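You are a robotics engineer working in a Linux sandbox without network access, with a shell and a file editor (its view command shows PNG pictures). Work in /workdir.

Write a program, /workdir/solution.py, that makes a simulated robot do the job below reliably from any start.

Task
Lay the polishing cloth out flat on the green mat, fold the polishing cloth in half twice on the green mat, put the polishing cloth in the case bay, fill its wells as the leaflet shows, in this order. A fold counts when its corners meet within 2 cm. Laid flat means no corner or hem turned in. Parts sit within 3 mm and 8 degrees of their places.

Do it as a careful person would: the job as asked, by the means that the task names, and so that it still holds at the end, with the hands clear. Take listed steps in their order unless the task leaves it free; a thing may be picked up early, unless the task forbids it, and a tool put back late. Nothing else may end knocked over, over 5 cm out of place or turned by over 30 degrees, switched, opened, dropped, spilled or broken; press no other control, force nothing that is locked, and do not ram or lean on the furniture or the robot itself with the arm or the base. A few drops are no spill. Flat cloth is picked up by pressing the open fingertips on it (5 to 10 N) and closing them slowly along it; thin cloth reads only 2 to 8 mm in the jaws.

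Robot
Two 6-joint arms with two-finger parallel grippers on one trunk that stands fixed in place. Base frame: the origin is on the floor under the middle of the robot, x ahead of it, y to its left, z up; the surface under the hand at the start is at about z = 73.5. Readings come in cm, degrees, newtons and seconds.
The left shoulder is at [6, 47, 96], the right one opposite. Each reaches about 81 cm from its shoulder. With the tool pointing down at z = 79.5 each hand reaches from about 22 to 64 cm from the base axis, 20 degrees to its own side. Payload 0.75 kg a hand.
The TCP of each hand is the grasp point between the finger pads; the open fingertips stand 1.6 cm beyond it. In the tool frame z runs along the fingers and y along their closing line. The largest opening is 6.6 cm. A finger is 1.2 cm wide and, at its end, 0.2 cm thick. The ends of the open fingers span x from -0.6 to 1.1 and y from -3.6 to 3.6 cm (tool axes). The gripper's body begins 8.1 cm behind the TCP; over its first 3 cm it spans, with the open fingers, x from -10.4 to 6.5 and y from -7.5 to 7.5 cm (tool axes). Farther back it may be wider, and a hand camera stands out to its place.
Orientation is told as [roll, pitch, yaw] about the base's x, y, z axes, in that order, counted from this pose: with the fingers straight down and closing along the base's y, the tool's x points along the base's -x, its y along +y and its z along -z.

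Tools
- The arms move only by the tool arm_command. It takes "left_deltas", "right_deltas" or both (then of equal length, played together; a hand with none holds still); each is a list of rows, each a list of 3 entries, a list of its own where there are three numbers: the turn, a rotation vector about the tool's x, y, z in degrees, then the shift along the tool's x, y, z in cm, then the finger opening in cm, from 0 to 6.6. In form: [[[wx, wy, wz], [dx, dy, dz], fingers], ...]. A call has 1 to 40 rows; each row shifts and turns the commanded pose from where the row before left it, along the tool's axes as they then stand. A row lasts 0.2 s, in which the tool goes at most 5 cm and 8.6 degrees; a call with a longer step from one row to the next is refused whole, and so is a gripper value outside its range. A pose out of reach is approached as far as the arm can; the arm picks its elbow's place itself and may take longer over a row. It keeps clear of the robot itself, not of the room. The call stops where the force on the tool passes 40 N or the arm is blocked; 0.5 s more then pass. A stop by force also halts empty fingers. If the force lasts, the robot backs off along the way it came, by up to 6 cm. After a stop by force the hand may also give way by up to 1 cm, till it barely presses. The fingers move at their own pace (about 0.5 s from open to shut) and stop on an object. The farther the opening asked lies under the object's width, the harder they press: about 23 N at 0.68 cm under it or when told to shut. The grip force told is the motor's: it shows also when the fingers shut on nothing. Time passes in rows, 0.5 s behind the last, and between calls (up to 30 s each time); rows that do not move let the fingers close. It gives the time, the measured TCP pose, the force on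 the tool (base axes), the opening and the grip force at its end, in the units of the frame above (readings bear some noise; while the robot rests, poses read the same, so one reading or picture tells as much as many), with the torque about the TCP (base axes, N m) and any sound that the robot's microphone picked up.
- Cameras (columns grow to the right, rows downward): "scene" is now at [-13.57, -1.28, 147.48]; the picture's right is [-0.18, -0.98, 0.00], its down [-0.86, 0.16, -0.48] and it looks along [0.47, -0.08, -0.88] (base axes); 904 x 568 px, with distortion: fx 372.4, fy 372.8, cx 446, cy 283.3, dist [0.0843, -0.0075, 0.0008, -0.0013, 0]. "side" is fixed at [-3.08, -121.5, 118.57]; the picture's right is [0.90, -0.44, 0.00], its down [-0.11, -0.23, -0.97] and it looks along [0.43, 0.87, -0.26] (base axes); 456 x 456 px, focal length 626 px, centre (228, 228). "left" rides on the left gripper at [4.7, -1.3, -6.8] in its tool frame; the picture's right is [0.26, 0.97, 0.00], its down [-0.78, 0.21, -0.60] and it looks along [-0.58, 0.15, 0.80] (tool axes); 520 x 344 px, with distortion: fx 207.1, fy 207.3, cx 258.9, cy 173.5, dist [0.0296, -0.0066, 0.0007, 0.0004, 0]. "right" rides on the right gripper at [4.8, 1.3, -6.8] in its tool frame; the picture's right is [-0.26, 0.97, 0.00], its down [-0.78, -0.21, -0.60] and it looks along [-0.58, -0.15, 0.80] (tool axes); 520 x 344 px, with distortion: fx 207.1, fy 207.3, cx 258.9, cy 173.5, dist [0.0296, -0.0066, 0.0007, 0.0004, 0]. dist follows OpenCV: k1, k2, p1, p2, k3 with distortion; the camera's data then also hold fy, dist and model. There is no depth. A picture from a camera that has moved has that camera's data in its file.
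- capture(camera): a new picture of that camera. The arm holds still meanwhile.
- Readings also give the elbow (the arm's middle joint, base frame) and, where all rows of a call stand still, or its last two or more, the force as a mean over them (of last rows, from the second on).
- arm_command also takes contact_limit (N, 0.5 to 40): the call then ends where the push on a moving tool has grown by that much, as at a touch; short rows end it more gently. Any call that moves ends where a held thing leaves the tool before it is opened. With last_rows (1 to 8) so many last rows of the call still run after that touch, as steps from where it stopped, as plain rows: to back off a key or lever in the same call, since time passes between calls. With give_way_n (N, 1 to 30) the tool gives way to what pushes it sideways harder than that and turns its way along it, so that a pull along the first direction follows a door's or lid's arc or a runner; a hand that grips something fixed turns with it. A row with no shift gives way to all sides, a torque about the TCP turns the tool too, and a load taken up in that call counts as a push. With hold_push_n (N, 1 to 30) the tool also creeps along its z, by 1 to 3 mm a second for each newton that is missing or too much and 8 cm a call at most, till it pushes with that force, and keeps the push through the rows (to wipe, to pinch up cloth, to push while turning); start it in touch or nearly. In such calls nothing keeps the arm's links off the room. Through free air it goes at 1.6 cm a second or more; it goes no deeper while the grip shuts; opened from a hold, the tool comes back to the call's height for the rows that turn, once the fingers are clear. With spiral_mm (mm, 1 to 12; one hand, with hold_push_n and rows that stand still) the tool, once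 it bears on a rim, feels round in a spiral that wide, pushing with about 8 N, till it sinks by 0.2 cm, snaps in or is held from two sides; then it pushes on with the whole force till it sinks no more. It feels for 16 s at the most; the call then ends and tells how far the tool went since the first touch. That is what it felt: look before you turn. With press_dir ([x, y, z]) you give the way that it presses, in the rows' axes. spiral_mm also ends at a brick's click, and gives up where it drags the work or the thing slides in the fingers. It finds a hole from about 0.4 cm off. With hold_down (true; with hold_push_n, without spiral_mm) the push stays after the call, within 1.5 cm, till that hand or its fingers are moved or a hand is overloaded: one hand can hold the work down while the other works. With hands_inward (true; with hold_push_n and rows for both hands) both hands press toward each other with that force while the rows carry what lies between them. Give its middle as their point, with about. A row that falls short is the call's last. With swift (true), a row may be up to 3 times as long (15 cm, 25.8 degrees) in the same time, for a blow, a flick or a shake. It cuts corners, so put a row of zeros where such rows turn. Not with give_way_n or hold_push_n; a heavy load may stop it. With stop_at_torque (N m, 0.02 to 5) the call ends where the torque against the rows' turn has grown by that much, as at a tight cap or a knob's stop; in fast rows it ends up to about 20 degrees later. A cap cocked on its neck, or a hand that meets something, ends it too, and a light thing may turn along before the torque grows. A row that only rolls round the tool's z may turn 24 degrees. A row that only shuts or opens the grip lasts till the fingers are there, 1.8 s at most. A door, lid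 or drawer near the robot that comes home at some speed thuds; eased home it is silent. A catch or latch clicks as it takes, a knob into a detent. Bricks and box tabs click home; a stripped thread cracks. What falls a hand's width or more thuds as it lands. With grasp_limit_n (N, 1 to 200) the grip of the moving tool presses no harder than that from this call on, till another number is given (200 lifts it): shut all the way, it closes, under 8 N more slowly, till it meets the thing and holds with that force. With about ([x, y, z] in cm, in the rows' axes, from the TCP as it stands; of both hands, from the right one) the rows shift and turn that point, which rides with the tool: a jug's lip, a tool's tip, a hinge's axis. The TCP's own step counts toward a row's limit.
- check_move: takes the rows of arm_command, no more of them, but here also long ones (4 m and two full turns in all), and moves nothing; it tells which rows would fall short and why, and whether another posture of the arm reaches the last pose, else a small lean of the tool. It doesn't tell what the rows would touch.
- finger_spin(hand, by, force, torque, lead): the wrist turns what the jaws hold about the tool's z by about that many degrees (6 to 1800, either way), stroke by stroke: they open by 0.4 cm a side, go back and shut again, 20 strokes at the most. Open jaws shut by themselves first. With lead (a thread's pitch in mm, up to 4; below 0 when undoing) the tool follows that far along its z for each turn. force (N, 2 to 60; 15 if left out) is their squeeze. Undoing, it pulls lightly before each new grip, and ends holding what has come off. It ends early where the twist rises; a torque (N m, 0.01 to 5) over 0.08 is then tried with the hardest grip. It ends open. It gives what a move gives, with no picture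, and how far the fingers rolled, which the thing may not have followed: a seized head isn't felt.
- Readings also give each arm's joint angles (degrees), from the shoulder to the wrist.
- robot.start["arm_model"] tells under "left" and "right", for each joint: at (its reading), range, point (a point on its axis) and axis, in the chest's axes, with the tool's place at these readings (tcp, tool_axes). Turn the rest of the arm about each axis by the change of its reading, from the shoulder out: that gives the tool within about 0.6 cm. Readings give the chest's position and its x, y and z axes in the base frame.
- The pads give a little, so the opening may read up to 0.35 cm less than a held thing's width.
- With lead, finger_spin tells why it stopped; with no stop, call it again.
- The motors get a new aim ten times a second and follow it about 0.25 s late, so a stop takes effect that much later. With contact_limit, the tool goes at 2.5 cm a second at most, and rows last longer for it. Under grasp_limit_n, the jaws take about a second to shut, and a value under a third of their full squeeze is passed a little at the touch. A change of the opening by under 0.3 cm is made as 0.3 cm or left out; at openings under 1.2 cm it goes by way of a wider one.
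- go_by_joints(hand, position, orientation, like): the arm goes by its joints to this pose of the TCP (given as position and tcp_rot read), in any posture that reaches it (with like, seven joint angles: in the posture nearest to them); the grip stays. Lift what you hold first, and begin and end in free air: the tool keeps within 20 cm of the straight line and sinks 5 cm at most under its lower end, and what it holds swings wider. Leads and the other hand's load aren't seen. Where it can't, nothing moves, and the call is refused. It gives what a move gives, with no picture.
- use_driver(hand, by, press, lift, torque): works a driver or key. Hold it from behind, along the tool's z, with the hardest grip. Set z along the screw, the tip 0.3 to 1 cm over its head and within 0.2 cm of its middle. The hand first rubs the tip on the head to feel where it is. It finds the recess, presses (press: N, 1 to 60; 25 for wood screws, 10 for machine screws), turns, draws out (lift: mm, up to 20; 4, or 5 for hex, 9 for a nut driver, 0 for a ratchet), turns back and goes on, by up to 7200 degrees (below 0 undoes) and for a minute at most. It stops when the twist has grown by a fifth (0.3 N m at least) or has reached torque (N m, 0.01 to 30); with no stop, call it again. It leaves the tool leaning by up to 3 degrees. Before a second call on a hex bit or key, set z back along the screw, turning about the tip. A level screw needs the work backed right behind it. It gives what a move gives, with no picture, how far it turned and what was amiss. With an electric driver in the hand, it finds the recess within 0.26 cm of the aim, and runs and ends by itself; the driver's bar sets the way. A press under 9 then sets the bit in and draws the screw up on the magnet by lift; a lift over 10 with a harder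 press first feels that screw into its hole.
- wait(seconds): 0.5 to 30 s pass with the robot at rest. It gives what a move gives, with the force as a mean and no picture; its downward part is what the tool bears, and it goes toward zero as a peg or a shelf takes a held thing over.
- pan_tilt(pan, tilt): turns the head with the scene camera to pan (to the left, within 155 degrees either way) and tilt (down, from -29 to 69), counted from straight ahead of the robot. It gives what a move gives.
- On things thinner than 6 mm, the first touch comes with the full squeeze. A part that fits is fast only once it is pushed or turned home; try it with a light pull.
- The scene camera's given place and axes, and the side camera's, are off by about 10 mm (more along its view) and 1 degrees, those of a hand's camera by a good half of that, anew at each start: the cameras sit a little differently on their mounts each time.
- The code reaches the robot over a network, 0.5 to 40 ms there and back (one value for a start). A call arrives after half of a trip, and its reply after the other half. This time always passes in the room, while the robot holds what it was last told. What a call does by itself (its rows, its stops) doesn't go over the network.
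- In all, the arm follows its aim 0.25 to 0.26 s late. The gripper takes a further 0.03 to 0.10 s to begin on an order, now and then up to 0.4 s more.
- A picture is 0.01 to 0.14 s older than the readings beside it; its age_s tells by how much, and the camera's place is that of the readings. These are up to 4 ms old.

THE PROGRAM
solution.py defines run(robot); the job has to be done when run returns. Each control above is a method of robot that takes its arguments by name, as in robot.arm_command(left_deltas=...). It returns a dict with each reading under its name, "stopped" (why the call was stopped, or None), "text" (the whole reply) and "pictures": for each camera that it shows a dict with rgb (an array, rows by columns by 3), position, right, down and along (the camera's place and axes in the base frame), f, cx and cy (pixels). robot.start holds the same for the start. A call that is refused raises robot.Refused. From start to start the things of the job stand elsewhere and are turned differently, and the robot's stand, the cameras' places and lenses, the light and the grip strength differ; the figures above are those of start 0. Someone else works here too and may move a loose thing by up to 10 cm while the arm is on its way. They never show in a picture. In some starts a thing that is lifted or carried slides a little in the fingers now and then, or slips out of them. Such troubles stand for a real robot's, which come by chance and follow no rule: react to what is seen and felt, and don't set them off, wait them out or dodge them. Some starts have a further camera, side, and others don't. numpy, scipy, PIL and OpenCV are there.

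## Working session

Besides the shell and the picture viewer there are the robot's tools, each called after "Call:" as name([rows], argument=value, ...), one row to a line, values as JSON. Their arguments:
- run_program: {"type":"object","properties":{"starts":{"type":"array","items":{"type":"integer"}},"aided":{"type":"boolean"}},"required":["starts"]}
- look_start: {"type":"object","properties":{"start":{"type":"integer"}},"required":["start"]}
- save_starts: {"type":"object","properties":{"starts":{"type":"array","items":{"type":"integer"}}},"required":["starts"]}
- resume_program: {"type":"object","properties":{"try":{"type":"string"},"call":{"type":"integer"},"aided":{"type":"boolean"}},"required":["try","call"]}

Start 0 reads:
clock: 0.0
left_position: [34.49, 7.5, 101.02]
left_tcp_rot: [1.1, 0.7, -0.2]
left_ft_force: [0.6, -0.2, 0.5]
left_wrist_torque: [0.05, -0.01, -0.01]
left_opening: 6.59
left_grip_force: 0.0
left_joint angles: [54.2, 27.6, 0.0, 60.2, 0.0, 93.5, 54.0]
left_elbow: [17.22, 31.4, 119.8]
right_position: [38.91, -27.51, 103.21]
right_tcp_rot: [-0.6, 1.0, 0.2]
right_ft_force: [0.2, 0.5, 0.4]
right_wrist_torque: [0.01, 0.02, -0.02]
right_opening: 6.59
right_grip_force: 0.1
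right_joint angles: [30.6, 5.4, 0.0, 88.7, 0.0, 87.2, 30.4]
right_elbow: [13.5, -42.49, 125.31]
chest position: [-0.01, 0.01, 96.0]
chest axes: [[1.0, 0.0, 0.0], [0.0, 1.0, 0.0], [0.0, 0.0, 1.0]]
head pan, tilt: [-10.2, 61.3]
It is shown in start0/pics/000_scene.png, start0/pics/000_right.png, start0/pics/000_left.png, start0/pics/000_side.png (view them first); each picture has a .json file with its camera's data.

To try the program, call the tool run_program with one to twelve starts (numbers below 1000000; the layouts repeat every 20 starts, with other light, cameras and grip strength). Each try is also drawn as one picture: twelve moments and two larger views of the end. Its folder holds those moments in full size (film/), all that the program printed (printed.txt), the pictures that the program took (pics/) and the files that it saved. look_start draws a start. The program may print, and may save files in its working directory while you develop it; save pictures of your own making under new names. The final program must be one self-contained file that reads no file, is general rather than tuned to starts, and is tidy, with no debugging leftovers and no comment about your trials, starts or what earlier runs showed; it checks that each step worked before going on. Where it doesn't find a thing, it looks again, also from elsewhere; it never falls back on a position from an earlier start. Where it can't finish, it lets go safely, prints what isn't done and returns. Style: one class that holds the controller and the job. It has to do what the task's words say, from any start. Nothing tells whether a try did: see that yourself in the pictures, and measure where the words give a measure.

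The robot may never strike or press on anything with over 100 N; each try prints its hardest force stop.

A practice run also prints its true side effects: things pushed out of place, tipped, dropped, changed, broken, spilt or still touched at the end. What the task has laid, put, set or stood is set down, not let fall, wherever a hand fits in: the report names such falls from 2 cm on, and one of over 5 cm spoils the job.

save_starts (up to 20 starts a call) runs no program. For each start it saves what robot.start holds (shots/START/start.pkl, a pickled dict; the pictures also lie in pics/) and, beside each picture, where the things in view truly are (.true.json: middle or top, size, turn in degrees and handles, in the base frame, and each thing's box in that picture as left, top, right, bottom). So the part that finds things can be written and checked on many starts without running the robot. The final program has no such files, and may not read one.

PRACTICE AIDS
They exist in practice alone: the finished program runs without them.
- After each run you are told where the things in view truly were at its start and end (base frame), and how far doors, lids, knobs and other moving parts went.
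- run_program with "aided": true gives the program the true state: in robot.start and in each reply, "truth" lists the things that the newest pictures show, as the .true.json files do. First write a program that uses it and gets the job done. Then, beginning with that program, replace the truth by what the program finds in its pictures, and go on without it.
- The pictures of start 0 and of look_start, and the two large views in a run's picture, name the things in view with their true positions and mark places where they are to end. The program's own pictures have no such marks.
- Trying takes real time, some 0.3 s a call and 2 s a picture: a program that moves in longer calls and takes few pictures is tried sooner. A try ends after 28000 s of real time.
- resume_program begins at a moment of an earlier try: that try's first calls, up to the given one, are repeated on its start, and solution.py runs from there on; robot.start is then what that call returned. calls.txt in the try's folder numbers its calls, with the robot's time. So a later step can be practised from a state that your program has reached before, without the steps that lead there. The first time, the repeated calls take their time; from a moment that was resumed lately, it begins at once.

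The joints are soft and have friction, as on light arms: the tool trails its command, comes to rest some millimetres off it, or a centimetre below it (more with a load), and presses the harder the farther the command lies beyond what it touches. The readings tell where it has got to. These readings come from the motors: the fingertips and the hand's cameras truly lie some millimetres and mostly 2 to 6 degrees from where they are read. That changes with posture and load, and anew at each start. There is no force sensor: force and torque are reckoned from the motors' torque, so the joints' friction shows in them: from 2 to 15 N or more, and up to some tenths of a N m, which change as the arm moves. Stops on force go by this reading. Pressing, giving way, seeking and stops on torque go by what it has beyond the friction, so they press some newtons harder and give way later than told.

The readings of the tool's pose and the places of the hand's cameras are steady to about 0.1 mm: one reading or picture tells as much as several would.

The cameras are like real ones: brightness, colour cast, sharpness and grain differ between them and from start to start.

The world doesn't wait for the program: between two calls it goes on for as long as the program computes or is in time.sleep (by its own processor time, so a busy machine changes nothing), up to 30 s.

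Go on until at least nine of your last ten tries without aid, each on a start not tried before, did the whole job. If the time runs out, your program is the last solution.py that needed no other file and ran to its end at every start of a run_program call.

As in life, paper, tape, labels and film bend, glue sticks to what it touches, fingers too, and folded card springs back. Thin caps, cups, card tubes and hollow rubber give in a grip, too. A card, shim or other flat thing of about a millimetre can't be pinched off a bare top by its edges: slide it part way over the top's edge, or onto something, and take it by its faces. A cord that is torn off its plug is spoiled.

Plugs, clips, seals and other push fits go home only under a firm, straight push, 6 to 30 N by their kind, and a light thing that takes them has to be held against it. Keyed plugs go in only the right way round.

```bash
cd /workdir; ls -laR . | head -50; cat start0/pics/*.json; nproc; free -g; python3 -c "import sys; print(sys.version)"; pip list 2>/dev/null | head -50
```

```text
.:
total 16
drwxr-xr-x  4 agent agent 4096 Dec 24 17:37 .
drwxr-xr-x 22 root  root  4096 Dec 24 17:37 ..
drwxr-xr-x  2 agent agent 4096 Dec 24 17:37 pics
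drwxr-xr-x  3 agent agent 4096 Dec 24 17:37 start0

./pics:
total 8
drwxr-xr-x 2 agent agent 4096 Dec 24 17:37 .
drwxr-xr-x 4 agent agent 4096 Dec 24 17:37 ..

./start0:
total 12
drwxr-xr-x 3 agent agent 4096 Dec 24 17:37 .
drwxr-xr-x 4 agent agent 4096 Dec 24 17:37 ..
drwxr-xr-x 2 agent agent 4096 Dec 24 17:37 pics

./start0/pics:
total 1468
drwxr-xr-x 2 agent agent   4096 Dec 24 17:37 .
drwxr-xr-x 3 agent agent   4096 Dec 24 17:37 ..
-rw-r--r-- 1 agent agent    273 Jan  1  1970 000_left.json
-rw-r--r-- 1 agent agent 236502 Jan  1  1970 000_left.png
-rw-r--r-- 1 agent agent    276 Jan  1  1970 000_right.json
-rw-r--r-- 1 agent agent 285956 Jan  1  1970 000_right.png
-rw-r--r-- 1 agent agent    277 Jan  1  1970 000_scene.json
-rw-r--r-- 1 agent agent 608162 Jan  1  1970 000_scene.png
-rw-r--r-- 1 agent agent    197 Jan  1  1970 000_side.json
-rw-r--r-- 1 agent agent 341587 Jan  1  1970 000_side.png
{"position": [29.89, 6.14, 107.82], "right": [-0.2528, 0.9673, 0.0201], "down": [0.7835, 0.1925, 0.5908], "along": [0.5676, 0.1651, -0.8066], "f": 207.1, "cx": 258.9, "cy": 173.5, "fy": 207.3, "dist": [0.0296, -0.0066, 0.0007, 0.0004, 0], "model": "radial", "age_s": 0.049}{"position": [34.42, -26.24, 110.07], "right": [0.2535, 0.9672, -0.0157], "down": [0.7854, -0.1964, 0.5869], "along": [0.5646, -0.1611, -0.8095], "f": 207.1, "cx": 258.9, "cy": 173.5, "fy": 207.3, "dist": [0.0296, -0.0066, 0.0007, 0.0004, 0], "model": "radial", "age_s": 0.02}{"position": [-13.57, -1.28, 147.48], "right": [-0.1769, -0.9842, 0.0], "down": [-0.8634, 0.1552, -0.4801], "along": [0.4725, -0.0849, -0.8772], "f": 372.4, "cx": 446.0, "cy": 283.3, "fy": 372.8, "dist": [0.0843, -0.0075, 0.0008, -0.0013, 0], "model": "radial", "age_s": 0.048}{"position": [-3.08, -121.5, 118.57], "right": [0.8962, -0.4436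, 0.0], "down": [-0.1145, -0.2313, -0.9661], "along": [0.4286, 0.8659, -0.2581], "f": 626.4, "cx": 228.0, "cy": 228.0, "age_s": 0.034}2
               total        used        free      shared  buff/cache   available
Mem:               3           0           3           0           0           3
Swap:              0           0           0
3.13.15 (main, Aug  5 2026, 12:25:43) [GCC 15.3.0]
```

View /workdir/start0/pics/000_scene.png

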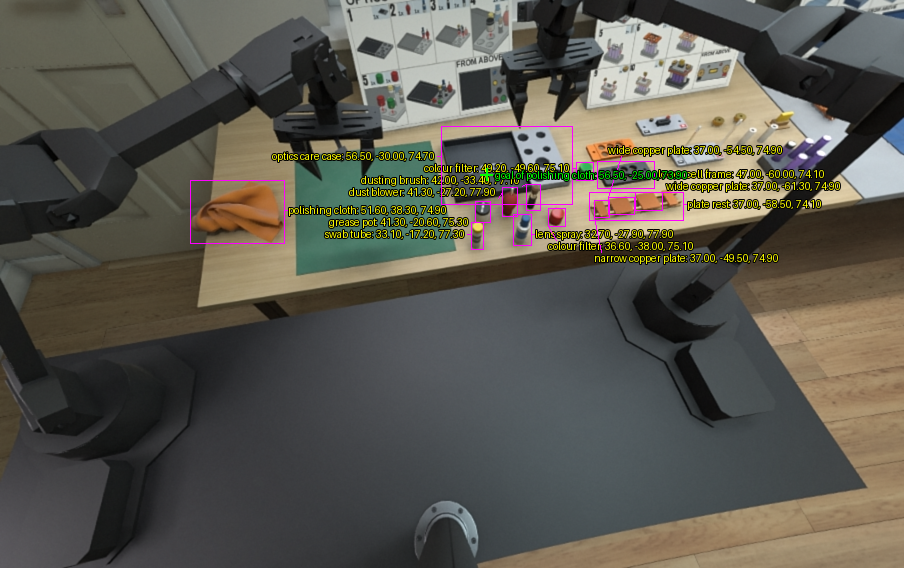

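View /workdir/start0/pics/000_right.png

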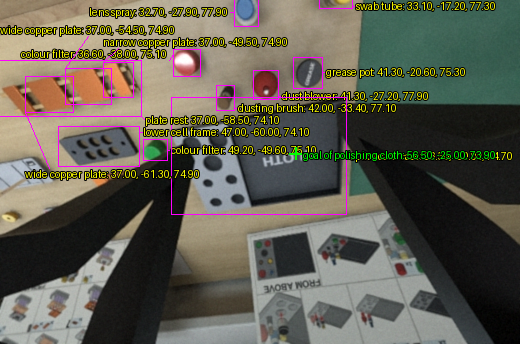

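View /workdir/start0/pics/000_left.png

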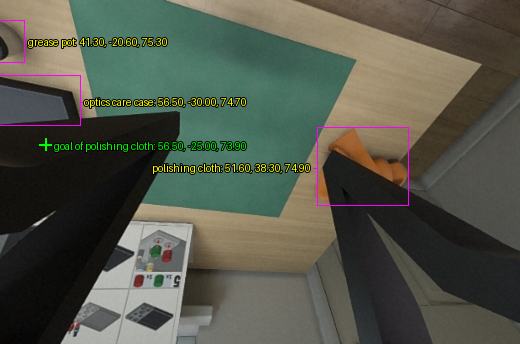

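View /workdir/start0/pics/000_side.png

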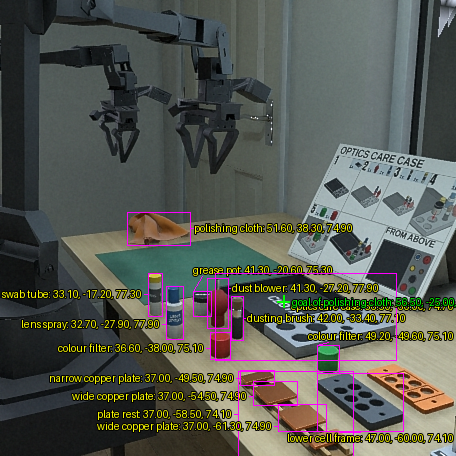

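Call:
save_starts(starts=[0,1,2,3,4,5,6,7,8,9,10,11,12,13,14,15,16,17,18,19])

```text
shots/0: start.pkl, pics/000_scene.true.json, pics/000_right.true.json, pics/000_left.true.json, pics/000_side.true.json
shots/1: start.pkl, pics/000_scene.true.json, pics/000_right.true.json, pics/000_left.true.json, pics/000_side.true.json
shots/2: start.pkl, pics/000_scene.true.json, pics/000_right.true.json, pics/000_left.true.json, pics/000_side.true.json
shots/3: start.pkl, pics/000_scene.true.json, pics/000_right.true.json, pics/000_left.true.json, pics/000_side.true.json
shots/4: start.pkl, pics/000_scene.true.json, pics/000_right.true.json, pics/000_left.true.json, pics/000_side.true.json
shots/5: start.pkl, pics/000_scene.true.json, pics/000_right.true.json, pics/000_left.true.json, pics/000_side.true.json
shots/6: start.pkl, pics/000_scene.true.json, pics/000_right.true.json, pics/000_left.true.json, pics/000_side.true.json
shots/7: start.pkl, pics/000_scene.true.json, pics/000_right.true.json, pics/000_left.true.json, pics/000_side.true.json
shots/8: start.pkl, pics/000_scene.true.json, pics/000_right.true.json, pics/000_left.true.json, pics/000_side.true.json
shots/9: start.pkl, pics/000_scene.true.json, pics/000_right.true.json, pics/000_left.true.json, pics/000_side.true.json
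shots/10: start.pkl, pics/000_scene.true.json, pics/000_right.true.json, pics/000_left.true.json, pics/000_side.true.json
shots/11: start.pkl, pics/000_scene.true.json, pics/000_right.true.json, pics/000_left.true.json, pics/000_side.true.json
shots/12: start.pkl, pics/000_scene.true.json, pics/000_right.true.json, pics/000_left.true.json, pics/000_side.true.json
shots/13: start.pkl, pics/000_scene.true.json, pics/000_right.true.json, pics/000_left.true.json, pics/000_side.true.json
shots/14: start.pkl, pics/000_scene.true.json, pics/000_right.true.json, pics/000_left.true.json, pics/000_side.true.json
shots/15: start.pkl, pics/000_scene.true.json, pics/000_right.true.json, pics/000_left.true.json, pics/000_side.true.json
shots/16: start.pkl, pics/000_scene.true.json, pics/000_right.true.json, pics/000_left.true.json, pics/000_side.true.json
shots/17: start.pkl, pics/000_scene.true.json, pics/000_right.true.json, pics/000_left.true.json, pics/000_side.true.json
shots/18: start.pkl, pics/000_scene.true.json, pics/000_right.true.json, pics/000_left.true.json, pics/000_side.true.json
shots/19: start.pkl, pics/000_scene.true.json, pics/000_right.true.json, pics/000_left.true.json, pics/000_side.true.json
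```

```bash
cd /workdir; ls shots/0 shots/0/pics; cat shots/0/pics/000_scene.true.json; python3 -c "
import pickle
d=pickle.load(open('shots/0/start.pkl','rb'))
for k,v in d.items():
    if k=='pictures':
        for c,p in v.items(): print(c,{a:(b if a!='rgb' else b.shape) for a,b in p.items()})
    else: print(k,':',v)
"; python3 -c "
import numpy, scipy, cv2, PIL
print(numpy.__version__, scipy.__version__, cv2.__version__, PIL.__version__)
try:
    import matplotlib; print('mpl')
except Exception as e: print(e)
try:
    import mujoco; print('mj')
except Exception as e: print(e)
"; which gcc g++ cc
```

```text
shots/0:
pics
start.pkl

shots/0/pics:
000_left.json
000_left.png
000_left.true.json
000_right.json
000_right.png
000_right.true.json
000_scene.json
000_scene.png
000_scene.true.json
000_side.json
000_side.png
000_side.true.json
{"time_s": 0.0, "things": [{"name": "polishing cloth", "centre": [51.6, 38.3, 74.9], "corners": [[42.5, 30.1, 73.6], [57.3, 29.7, 73.9], [62.6, 35.6, 73.6], [50.4, 48.1, 72.9]], "top_z": 78.7, "own_corners": [[55.9, 45.3, 72.0], [48.5, 39.7, 73.6], [42.5, 30.1, 73.6], [62.6, 35.6, 73.6]], "lies_open": 0.27, "box": [190, 180, 284, 243]}, {"name": "green mat", "top": [51.0, 6.0, 73.7], "size": [37.0, 37.0], "yaw": -90.0}, {"name": "case bay", "top": [56.5, -25.0, 73.9], "size": [19.2, 19.2], "yaw": -90.0}, {"name": "lens spray", "centre": [32.7, -27.9, 77.9], "size": [2.8, 2.8, 8.8], "yaw": 76.0, "tilt": 0, "foot_top_z": [73.5, 82.3], "box": [513, 214, 531, 245]}, {"name": "dust blower", "centre": [41.3, -27.2, 77.9], "size": [3.8, 3.6, 8.8], "yaw": -83.0, "tilt": 0, "foot_top_z": [73.5, 82.3], "box": [502, 187, 517, 216]}, {"name": "swab tube", "centre": [33.1, -17.2, 77.3], "size": [2.3, 2.3, 7.6], "yaw": -169.0, "tilt": 0, "foot_top_z":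 [73.5, 81.1], "box": [471, 222, 483, 249]}, {"name": "dusting brush", "centre": [42.0, -33.4, 77.1], "size": [2.0, 1.9, 7.2], "yaw": -109.0, "tilt": 0, "foot_top_z": [73.5, 80.7], "box": [526, 184, 540, 210]}, {"name": "grease pot", "centre": [41.3, -20.6, 75.3], "size": [3.7, 3.7, 3.6], "yaw": 159.0, "tilt": 0, "foot_top_z": [73.5, 77.1], "box": [475, 201, 490, 222]}, {"name": "colour filter", "centre": [36.6, -38.0, 75.1], "size": [3.2, 3.2, 3.2], "yaw": -121.0, "tilt": 0, "foot_top_z": [73.5, 76.7], "box": [548, 208, 565, 226]}, {"name": "colour filter", "centre": [49.2, -49.6, 75.1], "size": [3.2, 3.2, 3.2], "yaw": 172.0, "tilt": 0, "foot_top_z": [73.5, 76.7], "box": [576, 162, 593, 180]}, {"name": "optics care case", "centre": [56.5, -30.0, 74.7], "size": [30.0, 20.0, 2.4], "yaw": -90.0, "tilt": 0, "foot_top_z": [73.5, 75.9], "box": [441, 126, 572, 204]}, {"name": "narrow copper plate", "centre": [37.0, -49.5, 74.9], "size": [2.1, 4.6, 0.4], "yaw": -90.0, "tilt": 0, "foot_top_z": [74.7, 75.1], "box": [594, 200, 609, 217]}, {"name": "wide copper plate", "centre": [37.0, -54.5, 74.9], "size": [4.5, 4.6, 0.4], "yaw": -90.0, "tilt": 0, "foot_top_z": [74.7, 75.1], "box": [608, 197, 634, 214]}, {"name": "plate rest", "centre": [37.0, -58.5, 74.1], "size": [4.4, 21.6, 1.2], "yaw": 0.0, "tilt": 0, "foot_top_z": [73.5, 74.7], "box": [589, 192, 683, 220]}, {"name": "wide copper plate", "centre": [37.0, -61.3, 74.9], "size": [4.5, 4.6, 0.4], "yaw": -90.0, "tilt": 0, "foot_top_z": [74.7, 75.1], "box": [635, 192, 662, 210]}, {"name": "lower cell frame", "centre": [47.0, -60.0, 74.1], "size": [12.4, 5.6, 1.2], "yaw": -90.0, "tilt": 0, "foot_top_z": [73.5, 74.7], "box": [597, 161, 654, 188]}]}stopped : None
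text : clock: 0.0
left_position: [34.49, 7.5, 101.02]
left_tcp_rot: [1.1, 0.7, -0.2]
left_ft_force: [0.6, -0.2, 0.5]
left_wrist_torque: [0.05, -0.01, -0.01]
left_opening: 6.59
left_grip_force: 0.0
left_joint angles: [54.2, 27.6, 0.0, 60.2, 0.0, 93.5, 54.0]
left_elbow: [17.22, 31.4, 119.8]
right_position: [38.91, -27.51, 103.21]
right_tcp_rot: [-0.6, 1.0, 0.2]
right_ft_force: [0.2, 0.5, 0.4]
right_wrist_torque: [0.01, 0.02, -0.02]
right_opening: 6.59
right_grip_force: 0.1
right_joint angles: [30.6, 5.4, 0.0, 88.7, 0.0, 87.2, 30.4]
right_elbow: [13.5, -42.49, 125.31]
chest position: [-0.01, 0.01, 96.0]
chest axes: [[1.0, 0.0, 0.0], [0.0, 1.0, 0.0], [0.0, 0.0, 1.0]]
head pan, tilt: [-10.2, 61.3]
clock : 0.0
left_position : [34.49, 7.5, 101.02]
left_tcp_rot : [1.1, 0.7, -0.2]
left_ft_force : [0.6, -0.2, 0.5]
left_wrist_torque : [0.05, -0.01, -0.01]
left_opening : 6.59
left_grip_force : 0.0
left_joint angles : [54.2, 27.6, 0.0, 60.2, 0.0, 93.5, 54.0]
left_elbow : [17.22, 31.4, 119.8]
right_position : [38.91, -27.51, 103.21]
right_tcp_rot : [-0.6, 1.0, 0.2]
right_ft_force : [0.2, 0.5, 0.4]
right_wrist_torque : [0.01, 0.02, -0.02]
right_opening : 6.59
right_grip_force : 0.1
right_joint angles : [30.6, 5.4, 0.0, 88.7, 0.0, 87.2, 30.4]
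right_elbow : [13.5, -42.49, 125.31]
chest position : [-0.01, 0.01, 96.0]
chest axes : [[1.0, 0.0, 0.0], [0.0, 1.0, 0.0], [0.0, 0.0, 1.0]]
head pan, tilt : [-10.2, 61.3]
scene {'position': array([-13.57,  -1.28, 147.48]), 'right': array([-0.1769, -0.9842,  0.    ]), 'down': array([-0.8634,  0.1552, -0.4801]), 'along': array([ 0.4725, -0.0849, -0.8772]), 'f': 372.4, 'cx': 446.0, 'cy': 283.3, 'fy': 372.8, 'dist': array([ 0.0843, -0.0075,  0.0008, -0.0013,  0.    ]), 'model': 'radial', 'age_s': 0.048, 'rgb': (568, 904, 3)}
right {'position': array([ 34.42, -26.24, 110.07]), 'right': array([ 0.2535,  0.9672, -0.0157]), 'down': array([ 0.7854, -0.1964,  0.5869]), 'along': array([ 0.5646, -0.1611, -0.8095]), 'f': 207.1, 'cx': 258.9, 'cy': 173.5, 'fy': 207.3, 'dist': array([ 0.0296, -0.0066,  0.0007,  0.0004,  0.    ]), 'model': 'radial', 'age_s': 0.02, 'rgb': (344, 520, 3)}
left {'position': array([ 29.89,   6.14, 107.82]), 'right': array([-0.2528,  0.9673,  0.0201]), 'down': array([0.7835, 0.1925, 0.5908]), 'along': array([ 0.5676,  0.1651, -0.8066]), 'f': 207.1, 'cx': 258.9, 'cy': 173.5, 'fy': 207.3, 'dist': array([ 0.0296, -0.0066,  0.0007,  0.0004,  0.    ]), 'model': 'radial', 'age_s': 0.049, 'rgb': (344, 520, 3)}
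side {'position': array([  -3.08, -121.5 ,  118.57]), 'right': array([ 0.8962, -0.4436,  0.    ]), 'down': array([-0.1145, -0.2313, -0.9661]), 'along': array([ 0.4286,  0.8659, -0.2581]), 'f': 626.4, 'cx': 228.0, 'cy': 228.0, 'age_s': 0.034, 'rgb': (456, 456, 3)}
arm_model : {'left': {'at': [54.19, 27.61, 0.01, 60.19, 0.02, 93.52, 53.98], 'range': [[-175.0, 175.0], [-104.0, 70.0], [0.0, 0.0], [2.0, 178.0], [-175.0, 175.0], [-105.0, 126.0], [-175.0, 175.0]], 'point': [[6.0, 47.0, -4.81], [6.0, 47.0, 0.0], [6.0, 47.0, 0.0], [17.22, 31.44, 23.82], [28.92, 15.24, 24.59], [34.76, 7.13, 24.98], [34.62, 7.33, 14.5]], 'axis': [[0.0, 0.0, -1.0], [0.8109, 0.5851, 0.0], [0.0, 0.0, 0.0], [0.8109, 0.5851, 0.0], [-0.5847, 0.8103, -0.0384], [0.8109, 0.5851, -0.0004], [0.0138, -0.0184, 0.9997]], 'slides': [False, False, False, False, False, False, False], 'tcp': [34.5, 7.5, 5.01], 'tool_axes': [[-0.9999, 0.0027, 0.013], [0.003, 0.9998, 0.0183], [-0.013, 0.0184, -0.9997]]}, 'right': {'at': [30.65, 5.4, 0.0, 88.65, -0.04, 87.15, 30.44], 'range': [[-175.0, 175.0], [-104.0, 70.0], [0.0, 0.0], [2.0, 178.0], [-175.0, 175.0], [-105.0, 126.0], [-175.0, 175.0]], 'point': [[6.0, -47.0, -4.8], [6.0, -47.0, 0.0], [6.0, -47.0, 0.0], [13.53, -42.54, 29.31], [30.7, -32.37, 27.89], [39.28, -27.28, 27.18], [39.09, -27.4, 16.71]], 'axis': [[0.0, 0.0, 1.0], [-0.5097, 0.8603, 0.0], [0.0, 0.0, 0.0], [-0.5097, 0.8603, 0.0], [0.8582, 0.5085, -0.0707], [-0.5098, 0.8603, -0.0007], [-0.0178, -0.0113, -0.9998]], 'slides': [False, False, False, False, False, False, False], 'tcp': [38.93, -27.51, 7.21], 'tool_axes': [[-0.9999, -0.0027, 0.017], [-0.0029, 0.9999, -0.0112], [-0.017, -0.0113, -0.9998]]}}
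2.3.5 1.16.1 4.12.0 12.3.0
No module named 'matplotlib'
mjwhich: no gcc in (/usr/local/sbin:/usr/local/bin:/usr/sbin:/usr/bin:/sbin:/bin)
which: no g++ in (/usr/local/sbin:/usr/local/bin:/usr/sbin:/usr/bin:/sbin:/bin)
which: no cc in (/usr/local/sbin:/usr/local/bin:/usr/sbin:/usr/bin:/sbin:/bin)
```

View /workdir/shots/0/pics/000_scene.png

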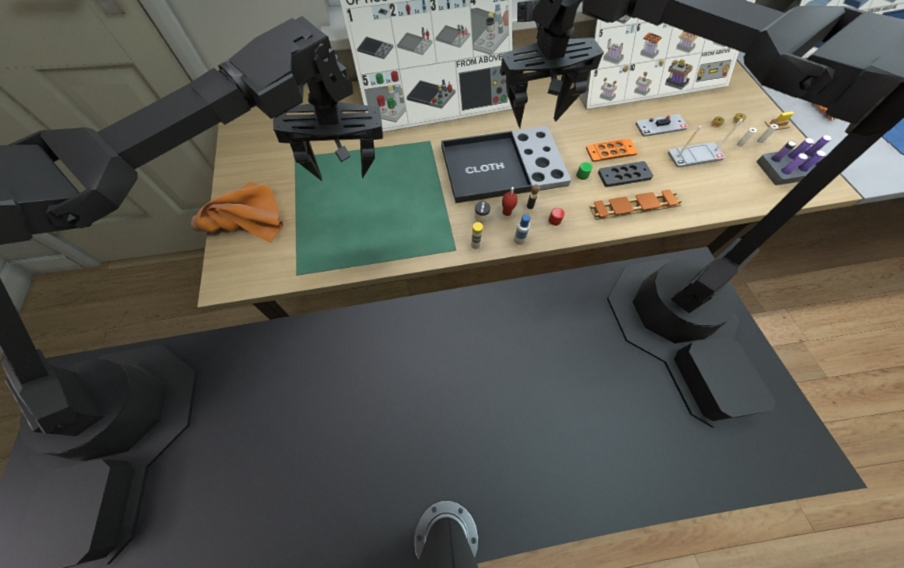

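```bash
cd /workdir; python3 -c "
import json,pickle
for s in range(20):
    d=pickle.load(open(f'shots/{s}/start.pkl','rb'))
    th={}
    print('==',s,list(d['pictures']),d['left_position'],d['right_position'],d['head pan, tilt'],d['pictures']['scene']['position'],d['pictures']['scene']['f'],d['pictures']['scene']['rgb'].shape,d['pictures']['left']['f'],d['pictures']['left']['rgb'].shape, d['arm_model']['left']['point'][1], d['chest position'])
    for t in json.load(open(f'shots/{s}/pics/000_scene.true.json'))['things']:
        if 'plate' in t['name'] or 'frame' in t['name']: continue
        if t['name']=='polishing cloth': print('  cloth',t['centre'],t['top_z'],t['own_corners'],t['lies_open'])
        else: print('  ',t['name'],t.get('centre',t.get('top')),t['size'],t['yaw'],end=';')
    print()
" | cut -c1-900 | head -70
```

```text
== 0 ['scene', 'right', 'left', 'side'] [34.49, 7.5, 101.02] [38.91, -27.51, 103.21] [-10.2, 61.3] [-13.57  -1.28 147.48] 372.4 (568, 904, 3) 207.1 (344, 520, 3) [6.0, 47.0, 0.0] [-0.01, 0.01, 96.0]
  cloth [51.6, 38.3, 74.9] 78.7 [[55.9, 45.3, 72.0], [48.5, 39.7, 73.6], [42.5, 30.1, 73.6], [62.6, 35.6, 73.6]] 0.27
   green mat [51.0, 6.0, 73.7] [37.0, 37.0] -90.0;   case bay [56.5, -25.0, 73.9] [19.2, 19.2] -90.0;   lens spray [32.7, -27.9, 77.9] [2.8, 2.8, 8.8] 76.0;   dust blower [41.3, -27.2, 77.9] [3.8, 3.6, 8.8] -83.0;   swab tube [33.1, -17.2, 77.3] [2.3, 2.3, 7.6] -169.0;   dusting brush [42.0, -33.4, 77.1] [2.0, 1.9, 7.2] -109.0;   grease pot [41.3, -20.6, 75.3] [3.7, 3.7, 3.6] 159.0;   colour filter [36.6, -38.0, 75.1] [3.2, 3.2, 3.2] -121.0;   colour filter [49.2, -49.6, 75.1] [3.2, 3.2, 3.2] 172.0;   optics care case [56.5, -30.0, 74.7] [30.0, 20.0, 2.4] -90.0;
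== 1 ['scene', 'right', 'left', 'side'] [31.81, 15.55, 106.57] [32.6, -13.59, 99.47] [-4.5, 49.3] [-11.98  -0.69 149.16] 420.6 (568, 904, 3) 207.1 (344, 520, 3) [6.0, 47.0, 0.0] [-0.0, 0.02, 96.01]
  cloth [57.3, 41.9, 75.0] 78.9 [[62.3, 47.9, 74.1], [54.1, 44.9, 73.6], [45.7, 33.3, 74.2], [68.7, 41.2, 73.6]] 0.32
   green mat [51.0, 16.0, 73.7] [37.0, 37.0] -90.0;   case bay [56.5, -15.0, 73.9] [19.2, 19.2] -90.0;   lens spray [42.1, -30.5, 77.9] [2.8, 2.8, 8.8] -99.0;   dust blower [40.8, -15.4, 77.9] [3.8, 3.6, 8.8] -153.0;   swab tube [33.8, -9.8, 77.3] [2.3, 2.3, 7.6] 54.0;   dusting brush [32.0, -18.3, 77.1] [2.0, 1.9, 7.2] -76.0;   grease pot [38.0, -21.5, 75.3] [3.7, 3.7, 3.6] -94.0;   colour filter [40.7, -8.1, 75.1] [3.2, 3.2, 3.2] 174.0;   colour filter [35.4, -27.6, 75.1] [3.2, 3.2, 3.2] -119.0;   optics care case [56.5, -20.0, 74.7] [30.0, 20.0, 2.4] -90.0;
== 2 ['scene', 'right', 'left', 'side'] [34.1, 9.09, 100.53] [37.46, -18.36, 100.05] [-7.1, 60.6] [-13.42  -0.92 147.57] 367.6 (568, 904, 3) 207.1 (344, 520, 3) [6.0, 47.0, 0.0] [0.01, -0.02, 95.99]
  cloth [46.0, 44.3, 74.4] 78.7 [[39.5, 51.6, 64.7], [42.0, 45.5, 73.6], [42.3, 31.7, 73.6], [52.9, 46.0, 73.8]] 0.24
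   green mat [46.0, 11.0, 73.7] [37.0, 37.0] -90.0;   case bay [51.5, -20.0, 73.9] [19.2, 19.2] -90.0;   lens spray [27.3, -31.8, 77.9] [2.8, 2.8, 8.8] 96.0;   dust blower [34.7, -25.2, 77.9] [3.8, 3.6, 8.8] -6.0;   swab tube [39.6, -44.9, 77.3] [2.3, 2.3, 7.6] 174.0;   dusting brush [33.4, -31.0, 77.1] [2.0, 1.9, 7.2] 93.0;   grease pot [27.3, -12.3, 75.3] [3.7, 3.7, 3.6] -8.0;   colour filter [34.8, -18.8, 75.1] [3.2, 3.2, 3.2] -117.0;   colour filter [34.9, -37.1, 75.1] [3.2, 3.2, 3.2] 33.0;   optics care case [51.5, -25.0, 74.7] [30.0, 20.0, 2.4] -90.0;   leaflet [77.0, -18.2, 86.8] [42.0, 19.3, 26.5] -90.0;
== 3 ['scene', 'right', 'left', 'side'] [34.22, 8.64, 97.46] [36.27, -20.69, 102.79] [-13.3, 47.5] [-12.    -2.07 149.44] 379.6 (568, 904, 3) 207.1 (344, 520, 3) [6.0, 47.0, 0.0] [0.0, -0.02, 95.99]
  cloth [47.6, 26.3, 75.3] 78.5 [[50.8, 33.7, 75.0], [44.9, 27.6, 73.6], [42.4, 13.7, 74.6], [55.5, 28.4, 73.6]] 0.23
   green mat [46.0, 6.0, 73.7] [37.0, 37.0] -90.0;   case bay [51.5, -25.0, 73.9] [19.2, 19.2] -90.0;   lens spray [34.1, -27.6, 77.9] [2.8, 2.8, 8.8] -39.0;   dust blower [36.2, -18.2, 77.9] [3.8, 3.6, 8.8] -57.0;   swab tube [36.8, -34.3, 77.3] [2.3, 2.3, 7.6] -85.0;   dusting brush [32.0, -42.7, 77.1] [2.0, 1.9, 7.2] -41.0;   grease pot [41.4, -48.8, 75.3] [3.7, 3.7, 3.6] -94.0;   colour filter [26.9, -31.6, 75.1] [3.2, 3.2, 3.2] -22.0;   colour filter [27.8, -20.5, 75.1] [3.2, 3.2, 3.2] -107.0;   optics care case [51.5, -30.0, 74.7] [30.0, 20.0, 2.4] -90.0;
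== 4 ['scene', 'right', 'left', 'side'] [34.15, 9.0, 98.88] [41.67, -34.33, 96.7] [7.4, 57.4] [-13.     1.   147.99] 346.8 (568, 904, 3) 207.1 (344, 520, 3) [6.0, 47.0, 0.0] [0.01, -0.01, 96.0]
  cloth [50.1, 27.2, 75.3] 79.2 [[50.8, 34.2, 73.6], [46.3, 26.8, 73.6], [49.2, 13.9, 73.8], [59.5, 32.4, 73.6]] 0.26
   green mat [51.0, 1.0, 73.7] [37.0, 37.0] -90.0;   case bay [56.5, -30.0, 73.9] [19.2, 19.2] -90.0;   lens spray [31.9, -44.8, 77.9] [2.8, 2.8, 8.8] -91.0;   dust blower [39.4, -31.6, 77.9] [3.8, 3.6, 8.8] 161.0;   swab tube [41.1, -40.1, 77.3] [2.3, 2.3, 7.6] 78.0;   dusting brush [38.8, -25.9, 77.1] [2.0, 1.9, 7.2] -176.0;   grease pot [33.8, -20.1, 75.3] [3.7, 3.7, 3.6] -129.0;   colour filter [33.2, -39.1, 75.1] [3.2, 3.2, 3.2] -27.0;   colour filter [32.5, -31.4, 75.1] [3.2, 3.2, 3.2] -113.0;   optics care case [56.5, -35.0, 74.7] [30.0, 20.0, 2.4] -90.0;
== 5 ['scene', 'right', 'left', 'side'] [32.23, 14.61, 101.61] [27.68, -8.17, 105.61] [7.1, 39.9] [-11.1    1.2  150.68] 352.5 (568, 904, 3) 207.1 (344, 520, 3) [6.0, 47.0, 0.0] [-0.01, -0.0, 96.0]
  cloth [56.5, 47.8, 74.9] 78.8 [[56.3, 56.7, 71.7], [51.7, 49.4, 73.6], [50.8, 36.8, 73.6], [62.8, 47.9, 73.6]] 0.28
   green mat [56.0, 16.0, 73.7] [37.0, 37.0] -90.0;   case bay [61.5, -15.0, 73.9] [19.2, 19.2] -90.0;   lens spray [44.5, -11.1, 77.9] [2.8, 2.8, 8.8] 142.0;   dust blower [38.8, -13.1, 77.9] [3.8, 3.6, 8.8] -10.0;   swab tube [43.3, -22.1, 77.3] [2.3, 2.3, 7.6] 38.0;   dusting brush [48.4, -39.2, 77.1] [2.0, 1.9, 7.2] 141.0;   grease pot [37.8, -19.6, 75.3] [3.7, 3.7, 3.6] -93.0;   colour filter [46.4, -27.6, 75.1] [3.2, 3.2, 3.2] 33.0;   colour filter [37.2, -29.1, 75.1] [3.2, 3.2, 3.2] -14.0;
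== 6 ['scene', 'right', 'left', 'side'] [34.67, 6.46, 98.63] [36.03, -21.07, 99.59] [-9.8, 44.7] [-11.6   -1.57 149.88] 422.1 (568, 904, 3) 207.1 (344, 520, 3) [6.0, 47.0, 0.0] [0.0, 0.01, 96.01]
  cloth [48.8, 33.4, 75.1] 78.9 [[54.1, 39.4, 74.1], [46.3, 36.4, 73.6], [38.2, 24.5, 73.8], [60.5, 33.7, 73.6]] 0.31
   green mat [46.0, 6.0, 73.7] [37.0, 37.0] -90.0;   case bay [51.5, -25.0, 73.9] [19.2, 19.2] -90.0;   lens spray [27.2, -37.0, 77.9] [2.8, 2.8, 8.8] 3.0;   dust blower [35.7, -38.6, 77.9] [3.8, 3.6, 8.8] -172.0;   swab tube [27.4, -18.0, 77.3] [2.3, 2.3, 7.6] 63.0;   dusting brush [33.2, -16.8, 77.1] [2.0, 1.9, 7.2] 59.0;   grease pot [36.1, -29.6, 75.3] [3.7, 3.7, 3.6] 61.0;   colour filter [42.9, -48.6, 75.1] [3.2, 3.2, 3.2] 167.0;   colour filter [29.4, -22.8, 75.1] [3.2, 3.2, 3.2] -178.0;   optics care case [51.5, -30.0, 74.7] [30.0, 20.0, 2.4] -90.0;   leaflet [77.6, -19.6, 86.8] [42.0, 19.3, 26.5] -93.0;
== 7 ['scene', 'right', 'left', 'side'] [35.08, 3.76, 100.63] [38.19, -33.11, 99.86] [-14.5, 53.5] [-12.7   -2.07 148.54] 368.5 (568, 904, 3) 207.1 (344, 520, 3) [6.0, 47.0, 0.0] [-0.01, -0.0, 96.01]
  cloth [44.8, 22.6, 75.2] 78.9 [[48.9, 28.4, 74.7], [41.8, 24.7, 73.6], [36.3, 14.6, 73.8], [55.6, 21.6, 73.6]] 0.25
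   green mat [51.0, -4.0, 73.7] [37.0, 37.0] -90.0;   case bay [56.5, -35.0, 73.9] [19.2, 19.2] -90.0;   lens spray [33.5, -46.0, 77.9] [2.8, 2.8, 8.8] -143.0;   dust blower [41.6, -35.1, 77.9] [3.8, 3.6, 8.8] -109.0;   swab tube [30.6, -26.1, 77.3] [2.3, 2.3, 7.6] -20.0;   dusting brush [32.9, -50.8, 77.1] [2.0, 1.9, 7.2] 14.0;   grease pot [36.7, -27.6, 75.3] [3.7, 3.7, 3.6] 53.0;   colour filter [40.0, -41.1, 75.1] [3.2, 3.2, 3.2] -78.0;   colour filter [34.5, -39.5, 75.1] [3.2, 3.2, 3.2] -114.0;   optics care case [56.5, -40.0, 74.7] [30.0, 20.0, 2.4] -90.0;
== 8 ['scene', 'right', 'left', 'side'] [28.84, 1.81, 104.98] [41.42, -33.23, 98.42] [1.8, 48.6] [-11.88   0.28 149.28] 355.5 (568, 904, 3) 207.1 (344, 520, 3) [6.0, 47.0, 0.0] [-0.01, -0.0, 96.01]
  cloth [43.5, 29.1, 75.1] 79.5 [[48.3, 34.5, 74.0], [40.3, 31.5, 73.6], [32.0, 20.9, 73.6], [55.7, 27.6, 73.6]] 0.31
   green mat [46.0, 1.0, 73.7] [37.0, 37.0] -90.0;   case bay [51.5, -30.0, 73.9] [19.2, 19.2] -90.0;   lens spray [36.2, -36.2, 77.9] [2.8, 2.8, 8.8] -44.0;   dust blower [35.5, -45.2, 77.9] [3.8, 3.6, 8.8] -137.0;   swab tube [37.6, -53.6, 77.3] [2.3, 2.3, 7.6] 157.0;   dusting brush [30.1, -23.6, 77.1] [2.0, 1.9, 7.2] -164.0;   grease pot [35.0, -22.9, 75.3] [3.7, 3.7, 3.6] 93.0;   colour filter [29.3, -41.5, 75.1] [3.2, 3.2, 3.2] 104.0;   colour filter [33.7, -29.1, 75.1] [3.2, 3.2, 3.2] -3.0;   optics care case [51.5, -35.0, 74.7] [30.0, 20.0, 2.4] -90.0;
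== 9 ['scene', 'right', 'left', 'side'] [33.51, 11.11, 99.46] [41.65, -27.66, 100.25] [6.7, 55.6] [-12.76   0.94 148.24] 432.3 (568, 904, 3) 207.1 (344, 520, 3) [6.0, 47.0, 0.0] [0.01, 0.01, 96.0]
  cloth [46.9, 38.5, 74.6] 78.9 [[44.4, 47.0, 64.6], [43.6, 41.1, 73.6], [36.6, 28.2, 73.6], [57.8, 37.0, 73.6]] 0.31
   green mat [46.0, 6.0, 73.7] [37.0, 37.0] -90.0;   case bay [51.5, -25.0, 73.9] [19.2, 19.2] -90.0;   lens spray [29.2, -36.9, 77.9] [2.8, 2.8, 8.8] -79.0;   dust blower [36.0, -15.1, 77.9] [3.8, 3.6, 8.8] 148.0;   swab tube [37.0, -43.7, 77.3] [2.3, 2.3, 7.6] -107.0;   dusting brush [29.4, -15.5, 77.1] [2.0, 1.9, 7.2] -39.0;   grease pot [34.1, -27.8, 75.3] [3.7, 3.7, 3.6] -68.0;   colour filter [29.7, -42.1, 75.1] [3.2, 3.2, 3.2] 100.0;   colour filter [31.7, -21.4, 75.1] [3.2, 3.2, 3.2] 43.0;   optics care case [51.5, -30.0, 74.7] [30.0, 20.0, 2.4] -90.0;   leaflet [80.7, -23.8, 86.8] [42.0, 19.3, 26.5] -89.0;
== 10 ['scene', 'right', 'left', 'side'] [39.39, 13.79, 97.04] [38.1, -16.96, 98.87] [-3.6, 47.0] [-11.72  -0.57 149.53] 422.1 (568, 904, 3) 207.1 (344, 520, 3) [6.0, 47.0, 0.0] [-0.01, -0.01, 96.0]
  cloth [52.9, 33.4, 75.2] 78.7 [[55.8, 40.5, 74.0], [49.8, 33.8, 73.6], [48.8, 22.7, 73.8], [61.7, 35.8, 73.6]] 0.23
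   green mat [46.0, 11.0, 73.7] [37.0, 37.0] -90.0;   case bay [51.5, -20.0, 73.9] [19.2, 19.2] -90.0;   lens spray [38.0, -10.2, 77.9] [2.8, 2.8, 8.8] 1.0;   dust blower [35.4, -16.2, 77.9] [3.8, 3.6, 8.8] -95.0;   swab tube [35.5, -36.8, 77.3] [2.3, 2.3, 7.6] -8.0;   dusting brush [28.3, -29.5, 77.1] [2.0, 1.9, 7.2] -26.0;   grease pot [29.6, -22.3, 75.3] [3.7, 3.7, 3.6] -70.0;   colour filter [34.3, -31.9, 75.1] [3.2, 3.2, 3.2] 98.0;   colour filter [28.8, -14.8, 75.1] [3.2, 3.2, 3.2] 86.0;   optics care case [51.5, -25.0, 74.7] [30.0, 20.0, 2.4] -90.0;   leaflet [77.5, -18.4, 86.8] [42.0, 19.3, 26.5] -89.0;
== 11 ['scene', 'right', 'left', 'side'] [27.76, 8.43, 105.7] [35.18, -22.52, 106.14] [3.2, 56.9] [-12.88   0.42 148.05] 398.2 (568, 904, 3) 207.1 (344, 520, 3) [6.0, 47.0, 0.0] [0.01, -0.02, 96.01]
  cloth [51.0, 36.2, 75.2] 79.8 [[56.2, 41.9, 74.3], [47.5, 38.7, 73.6], [40.8, 27.7, 73.9], [62.0, 33.3, 73.6]] 0.28
   green mat [51.0, 11.0, 73.7] [37.0, 37.0] -90.0;   case bay [56.5, -20.0, 73.9] [19.2, 19.2] -90.0;   lens spray [39.2, -21.0, 77.9] [2.8, 2.8, 8.8] -94.0;   dust blower [41.4, -31.5, 77.9] [3.8, 3.6, 8.8] 17.0;   swab tube [43.1, -42.2, 77.3] [2.3, 2.3, 7.6] -54.0;   dusting brush [41.6, -13.8, 77.1] [2.0, 1.9, 7.2] -69.0;   grease pot [49.8, -44.0, 75.3] [3.7, 3.7, 3.6] 5.0;   colour filter [32.0, -37.3, 75.1] [3.2, 3.2, 3.2] -30.0;   colour filter [35.0, -28.4, 75.1] [3.2, 3.2, 3.2] -117.0;   optics care case [56.5, -25.0, 74.7] [30.0, 20.0, 2.4] -90.0;
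== 12 ['scene', 'right', 'left', 'side'] [33.32, 11.81, 103.25] [36.43, -20.35, 103.6] [3.3, 55.7] [-12.73   0.46 148.23] 338.1 (568, 904, 3) 207.1 (344, 520, 3) [6.0, 47.0, 0.0] [0.01, 0.01, 95.99]
  cloth [50.8, 38.5, 75.1] 78.7 [[52.9, 45.4, 74.0], [47.3, 40.0, 73.6], [49.0, 25.8, 73.8], [61.3, 42.4, 73.6]] 0.27
   green mat [51.0, 11.0, 73.7] [37.0, 37.0] -90.0;   case bay [56.5, -20.0, 73.9] [19.2, 19.2] -90.0;   lens spray [41.3, -34.6, 77.9] [2.8, 2.8, 8.8] -125.0;   dust blower [42.2, -19.9, 77.9] [3.8, 3.6, 8.8] -95.0;   swab tube [50.9, -43.9, 77.3] [2.3, 2.3, 7.6] -162.0;   dusting brush [41.7, -12.5, 77.1] [2.0, 1.9, 7.2] -78.0;   grease pot [33.4, -24.6, 75.3] [3.7, 3.7, 3.6] 11.0;   colour filter [34.7, -33.0, 75.1] [3.2, 3.2, 3.2] -140.0;   colour filter [34.5, -16.0, 75.1] [3.2, 3.2, 3.2] 169.0;   optics care case [56.5, -25.0, 74.7] [30.0, 20.0, 2.4] -90.0;
== 13 ['scene', 'right', 'left', 'side'] [33.68, 10.45, 99.8] [32.38, -14.05, 104.62] [6.8, 49.7] [-12.06   1.03 149.11] 335.3 (568, 904, 3) 207.1 (344, 520, 3) [6.0, 47.0, 0.0] [-0.0, -0.0, 96.0]
  cloth [50.3, 35.8, 75.2] 79.1 [[53.8, 40.3, 74.3], [46.8, 37.6, 73.6], [42.0, 27.9, 73.8], [62.1, 34.9, 73.6]] 0.27
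   green mat [51.0, 11.0, 73.7] [37.0, 37.0] -90.0;   case bay [56.5, -20.0, 73.9] [19.2, 19.2] -90.0;   lens spray [37.1, -23.0, 77.9] [2.8, 2.8, 8.8] 18.0;   dust blower [42.6, -17.0, 77.9] [3.8, 3.6, 8.8] 162.0;   swab tube [53.9, -43.8, 77.3] [2.3, 2.3, 7.6] -106.0;   dusting brush [34.7, -36.2, 77.1] [2.0, 1.9, 7.2] 60.0;   grease pot [32.2, -12.0, 75.3] [3.7, 3.7, 3.6] -5.0;   colour filter [40.2, -37.9, 75.1] [3.2, 3.2, 3.2] -55.0;   colour filter [41.6, -10.9, 75.1] [3.2, 3.2, 3.2] -88.0;   optics care case [56.5, -25.0, 74.7] [30.0, 20.0, 2.4] -90.0;
== 14 ['scene', 'right', 'left', 'side'] [37.35, 18.64, 99.46] [34.06, -9.04, 97.07] [15.9, 48.4] [-12.19   2.42 149.3 ] 426.8 (568, 904, 3) 207.1 (344, 520, 3) [6.0, 47.0, 0.0] [-0.0, -0.01, 96.01]
  cloth [50.5, 41.1, 75.2] 78.9 [[55.3, 47.3, 74.3], [47.7, 43.9, 73.6], [41.7, 31.7, 73.8], [60.2, 39.8, 73.6]] 0.26
   green mat [46.0, 16.0, 73.7] [37.0, 37.0] -90.0;   case bay [51.5, -15.0, 73.9] [19.2, 19.2] -90.0;   lens spray [36.8, -15.5, 77.9] [2.8, 2.8, 8.8] 145.0;   dust blower [30.0, -13.3, 77.9] [3.8, 3.6, 8.8] 38.0;   swab tube [35.0, -6.5, 77.3] [2.3, 2.3, 7.6] -136.0;   dusting brush [35.0, -24.1, 77.1] [2.0, 1.9, 7.2] -80.0;   grease pot [29.6, -20.7, 75.3] [3.7, 3.7, 3.6] 160.0;   colour filter [29.1, -28.4, 75.1] [3.2, 3.2, 3.2] -61.0;   colour filter [36.7, -32.0, 75.1] [3.2, 3.2, 3.2] 147.0;   optics care case [51.5, -20.0, 74.7] [30.0, 20.0, 2.4] -90.0;
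== 15 ['scene', 'right', 'left', 'side'] [32.05, 14.94, 103.59] [35.82, -21.44, 103.49] [2.7, 59.9] [-13.28   0.35 147.65] 443.7 (568, 904, 3) 207.1 (344, 520, 3) [6.0, 47.0, 0.0] [0.01, 0.01, 96.0]
  cloth [54.4, 39.2, 75.1] 78.8 [[57.9, 45.9, 74.3], [50.6, 40.5, 73.6], [47.6, 28.7, 73.8], [65.3, 40.9, 73.6]] 0.27
   green mat [51.0, 11.0, 73.7] [37.0, 37.0] -90.0;   case bay [56.5, -20.0, 73.9] [19.2, 19.2] -90.0;   lens spray [41.5, -31.5, 77.9] [2.8, 2.8, 8.8] 147.0;   dust blower [34.7, -10.4, 77.9] [3.8, 3.6, 8.8] 165.0;   swab tube [37.0, -36.6, 77.3] [2.3, 2.3, 7.6] 117.0;   dusting brush [35.9, -29.3, 77.1] [2.0, 1.9, 7.2] -44.0;   grease pot [40.2, -17.7, 75.3] [3.7, 3.7, 3.6] 22.0;   colour filter [45.0, -45.2, 75.1] [3.2, 3.2, 3.2] 88.0;   colour filter [31.7, -20.9, 75.1] [3.2, 3.2, 3.2] -53.0;   optics care case [56.5, -25.0, 74.7] [30.0, 20.0, 2.4] -90.0;
== 16 ['scene', 'right', 'left', 'side'] [33.33, 11.65, 104.27] [45.16, -30.95, 98.48] [2.1, 48.9] [-11.91   0.32 149.23] 339.1 (568, 904, 3) 207.1 (344, 520, 3) [6.0, 47.0, 0.0] [-0.0, -0.01, 95.99]
  cloth [53.9, 31.5, 75.1] 78.5 [[58.1, 37.3, 74.4], [50.8, 34.1, 73.6], [44.6, 22.0, 73.8], [65.3, 31.5, 73.6]] 0.29
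   green mat [51.0, 6.0, 73.7] [37.0, 37.0] -90.0;   case bay [56.5, -25.0, 73.9] [19.2, 19.2] -90.0;   lens spray [40.6, -23.8, 77.9] [2.8, 2.8, 8.8] 167.0;   dust blower [41.1, -33.0, 77.9] [3.8, 3.6, 8.8] -13.0;   swab tube [41.8, -40.3, 77.3] [2.3, 2.3, 7.6] -88.0;   dusting brush [33.5, -27.0, 77.1] [2.0, 1.9, 7.2] 90.0;   grease pot [31.8, -33.6, 75.3] [3.7, 3.7, 3.6] 25.0;   colour filter [59.1, -48.8, 75.1] [3.2, 3.2, 3.2] -75.0;   colour filter [41.3, -15.7, 75.1] [3.2, 3.2, 3.2] 53.0;   optics care case [56.5, -30.0, 74.7] [30.0, 20.0, 2.4] -90.0;
== 17 ['scene', 'right', 'left', 'side'] [34.07, 9.48, 102.58] [40.18, -19.59, 98.73] [-2.4, 44.4] [-11.45  -0.39 149.93] 408.7 (568, 904, 3) 207.1 (344, 520, 3) [6.0, 47.0, 0.0] [-0.0, 0.0, 96.0]
  cloth [44.2, 39.7, 74.5] 78.9 [[40.0, 45.6, 63.8], [41.1, 39.7, 73.6], [39.2, 27.4, 73.6], [52.0, 40.5, 73.6]] 0.22
   green mat [46.0, 6.0, 73.7] [37.0, 37.0] -90.0;   case bay [51.5, -25.0, 73.9] [19.2, 19.2] -90.0;   lens spray [26.7, -16.2, 77.9] [2.8, 2.8, 8.8] -145.0;   dust blower [31.6, -36.1, 77.9] [3.8, 3.6, 8.8] 172.0;   swab tube [31.1, -28.8, 77.3] [2.3, 2.3, 7.6] 33.0;   dusting brush [38.8, -39.2, 77.1] [2.0, 1.9, 7.2] -89.0;   grease pot [33.9, -17.9, 75.3] [3.7, 3.7, 3.6] -84.0;   colour filter [27.8, -42.2, 75.1] [3.2, 3.2, 3.2] -81.0;   colour filter [36.6, -24.0, 75.1] [3.2, 3.2, 3.2] -114.0;   optics care case [51.5, -30.0, 74.7] [30.0, 20.0, 2.4] -90.0;   leaflet [76.0, -25.0, 86.8] [42.0, 19.3, 26.5] -89.0;
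== 18 ['scene', 'right', 'left', 'side'] [34.65, 6.65, 101.26] [35.62, -21.77, 98.25] [-0.5, 60.4] [-1.334e+01 -7.000e-02  1.476e+02] 380.3 (568, 904, 3) 207.1 (344, 520, 3) [6.0, 47.0, 0.0] [-0.0, -0.01, 96.0]
  cloth [54.7, 29.1, 75.2] 79.6 [[58.3, 35.4, 74.8], [51.5, 30.9, 73.6], [46.8, 17.5, 73.8], [65.4, 31.7, 73.6]] 0.29
   green mat [51.0, 1.0, 73.7] [37.0, 37.0] -90.0;   case bay [56.5, -30.0, 73.9] [19.2, 19.2] -90.0;   lens spray [42.5, -37.4, 77.9] [2.8, 2.8, 8.8] -29.0;   dust blower [39.7, -30.0, 77.9] [3.8, 3.6, 8.8] 77.0;   swab tube [30.9, -32.7, 77.3] [2.3, 2.3, 7.6] 176.0;   dusting brush [33.3, -27.2, 77.1] [2.0, 1.9, 7.2] 138.0;   grease pot [33.4, -38.2, 75.3] [3.7, 3.7, 3.6] -158.0;   colour filter [34.7, -45.6, 75.1] [3.2, 3.2, 3.2] -137.0;   colour filter [37.0, -22.0, 75.1] [3.2, 3.2, 3.2] 104.0;   optics care case [56.5, -35.0, 74.7] [30.0, 20.0, 2.4] -90.0;
== 19 ['scene', 'right', 'left', 'side'] [34.4, 7.79, 101.15] [39.67, -26.82, 103.61] [3.3, 44.1] [-11.43   0.54 149.98] 380.5 (568, 904, 3) 207.1 (344, 520, 3) [6.0, 47.0, 0.0] [0.0, 0.01, 96.01]
  cloth [54.1, 36.4, 74.0] 78.9 [[49.9, 42.3, 64.3], [50.6, 35.6, 73.6], [52.3, 21.6, 73.6], [65.8, 40.3, 70.2]] 0.29
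   green mat [51.0, 1.0, 73.7] [37.0, 37.0] -90.0;   case bay [56.5, -30.0, 73.9] [19.2, 19.2] -90.0;   lens spray [33.3, -28.9, 77.9] [2.8, 2.8, 8.8] -7.0;   dust blower [39.3, -36.7, 77.9] [3.8, 3.6, 8.8] -105.0;   swab tube [30.3, -50.6, 77.3] [2.3, 2.3, 7.6] -45.0;   dusting brush [41.6, -29.7, 77.1] [2.0, 1.9, 7.2] -76.0;   grease pot [38.9, -44.9, 75.3] [3.7, 3.7, 3.6] -172.0;   colour filter [31.4, -34.9, 75.1] [3.2, 3.2, 3.2] -80.0;   colour filter [37.0, -22.0, 75.1] [3.2, 3.2, 3.2] 81.0;   optics care case [56.5, -35.0, 74.7] [30.0, 20.0, 2.4] -90.0;
```

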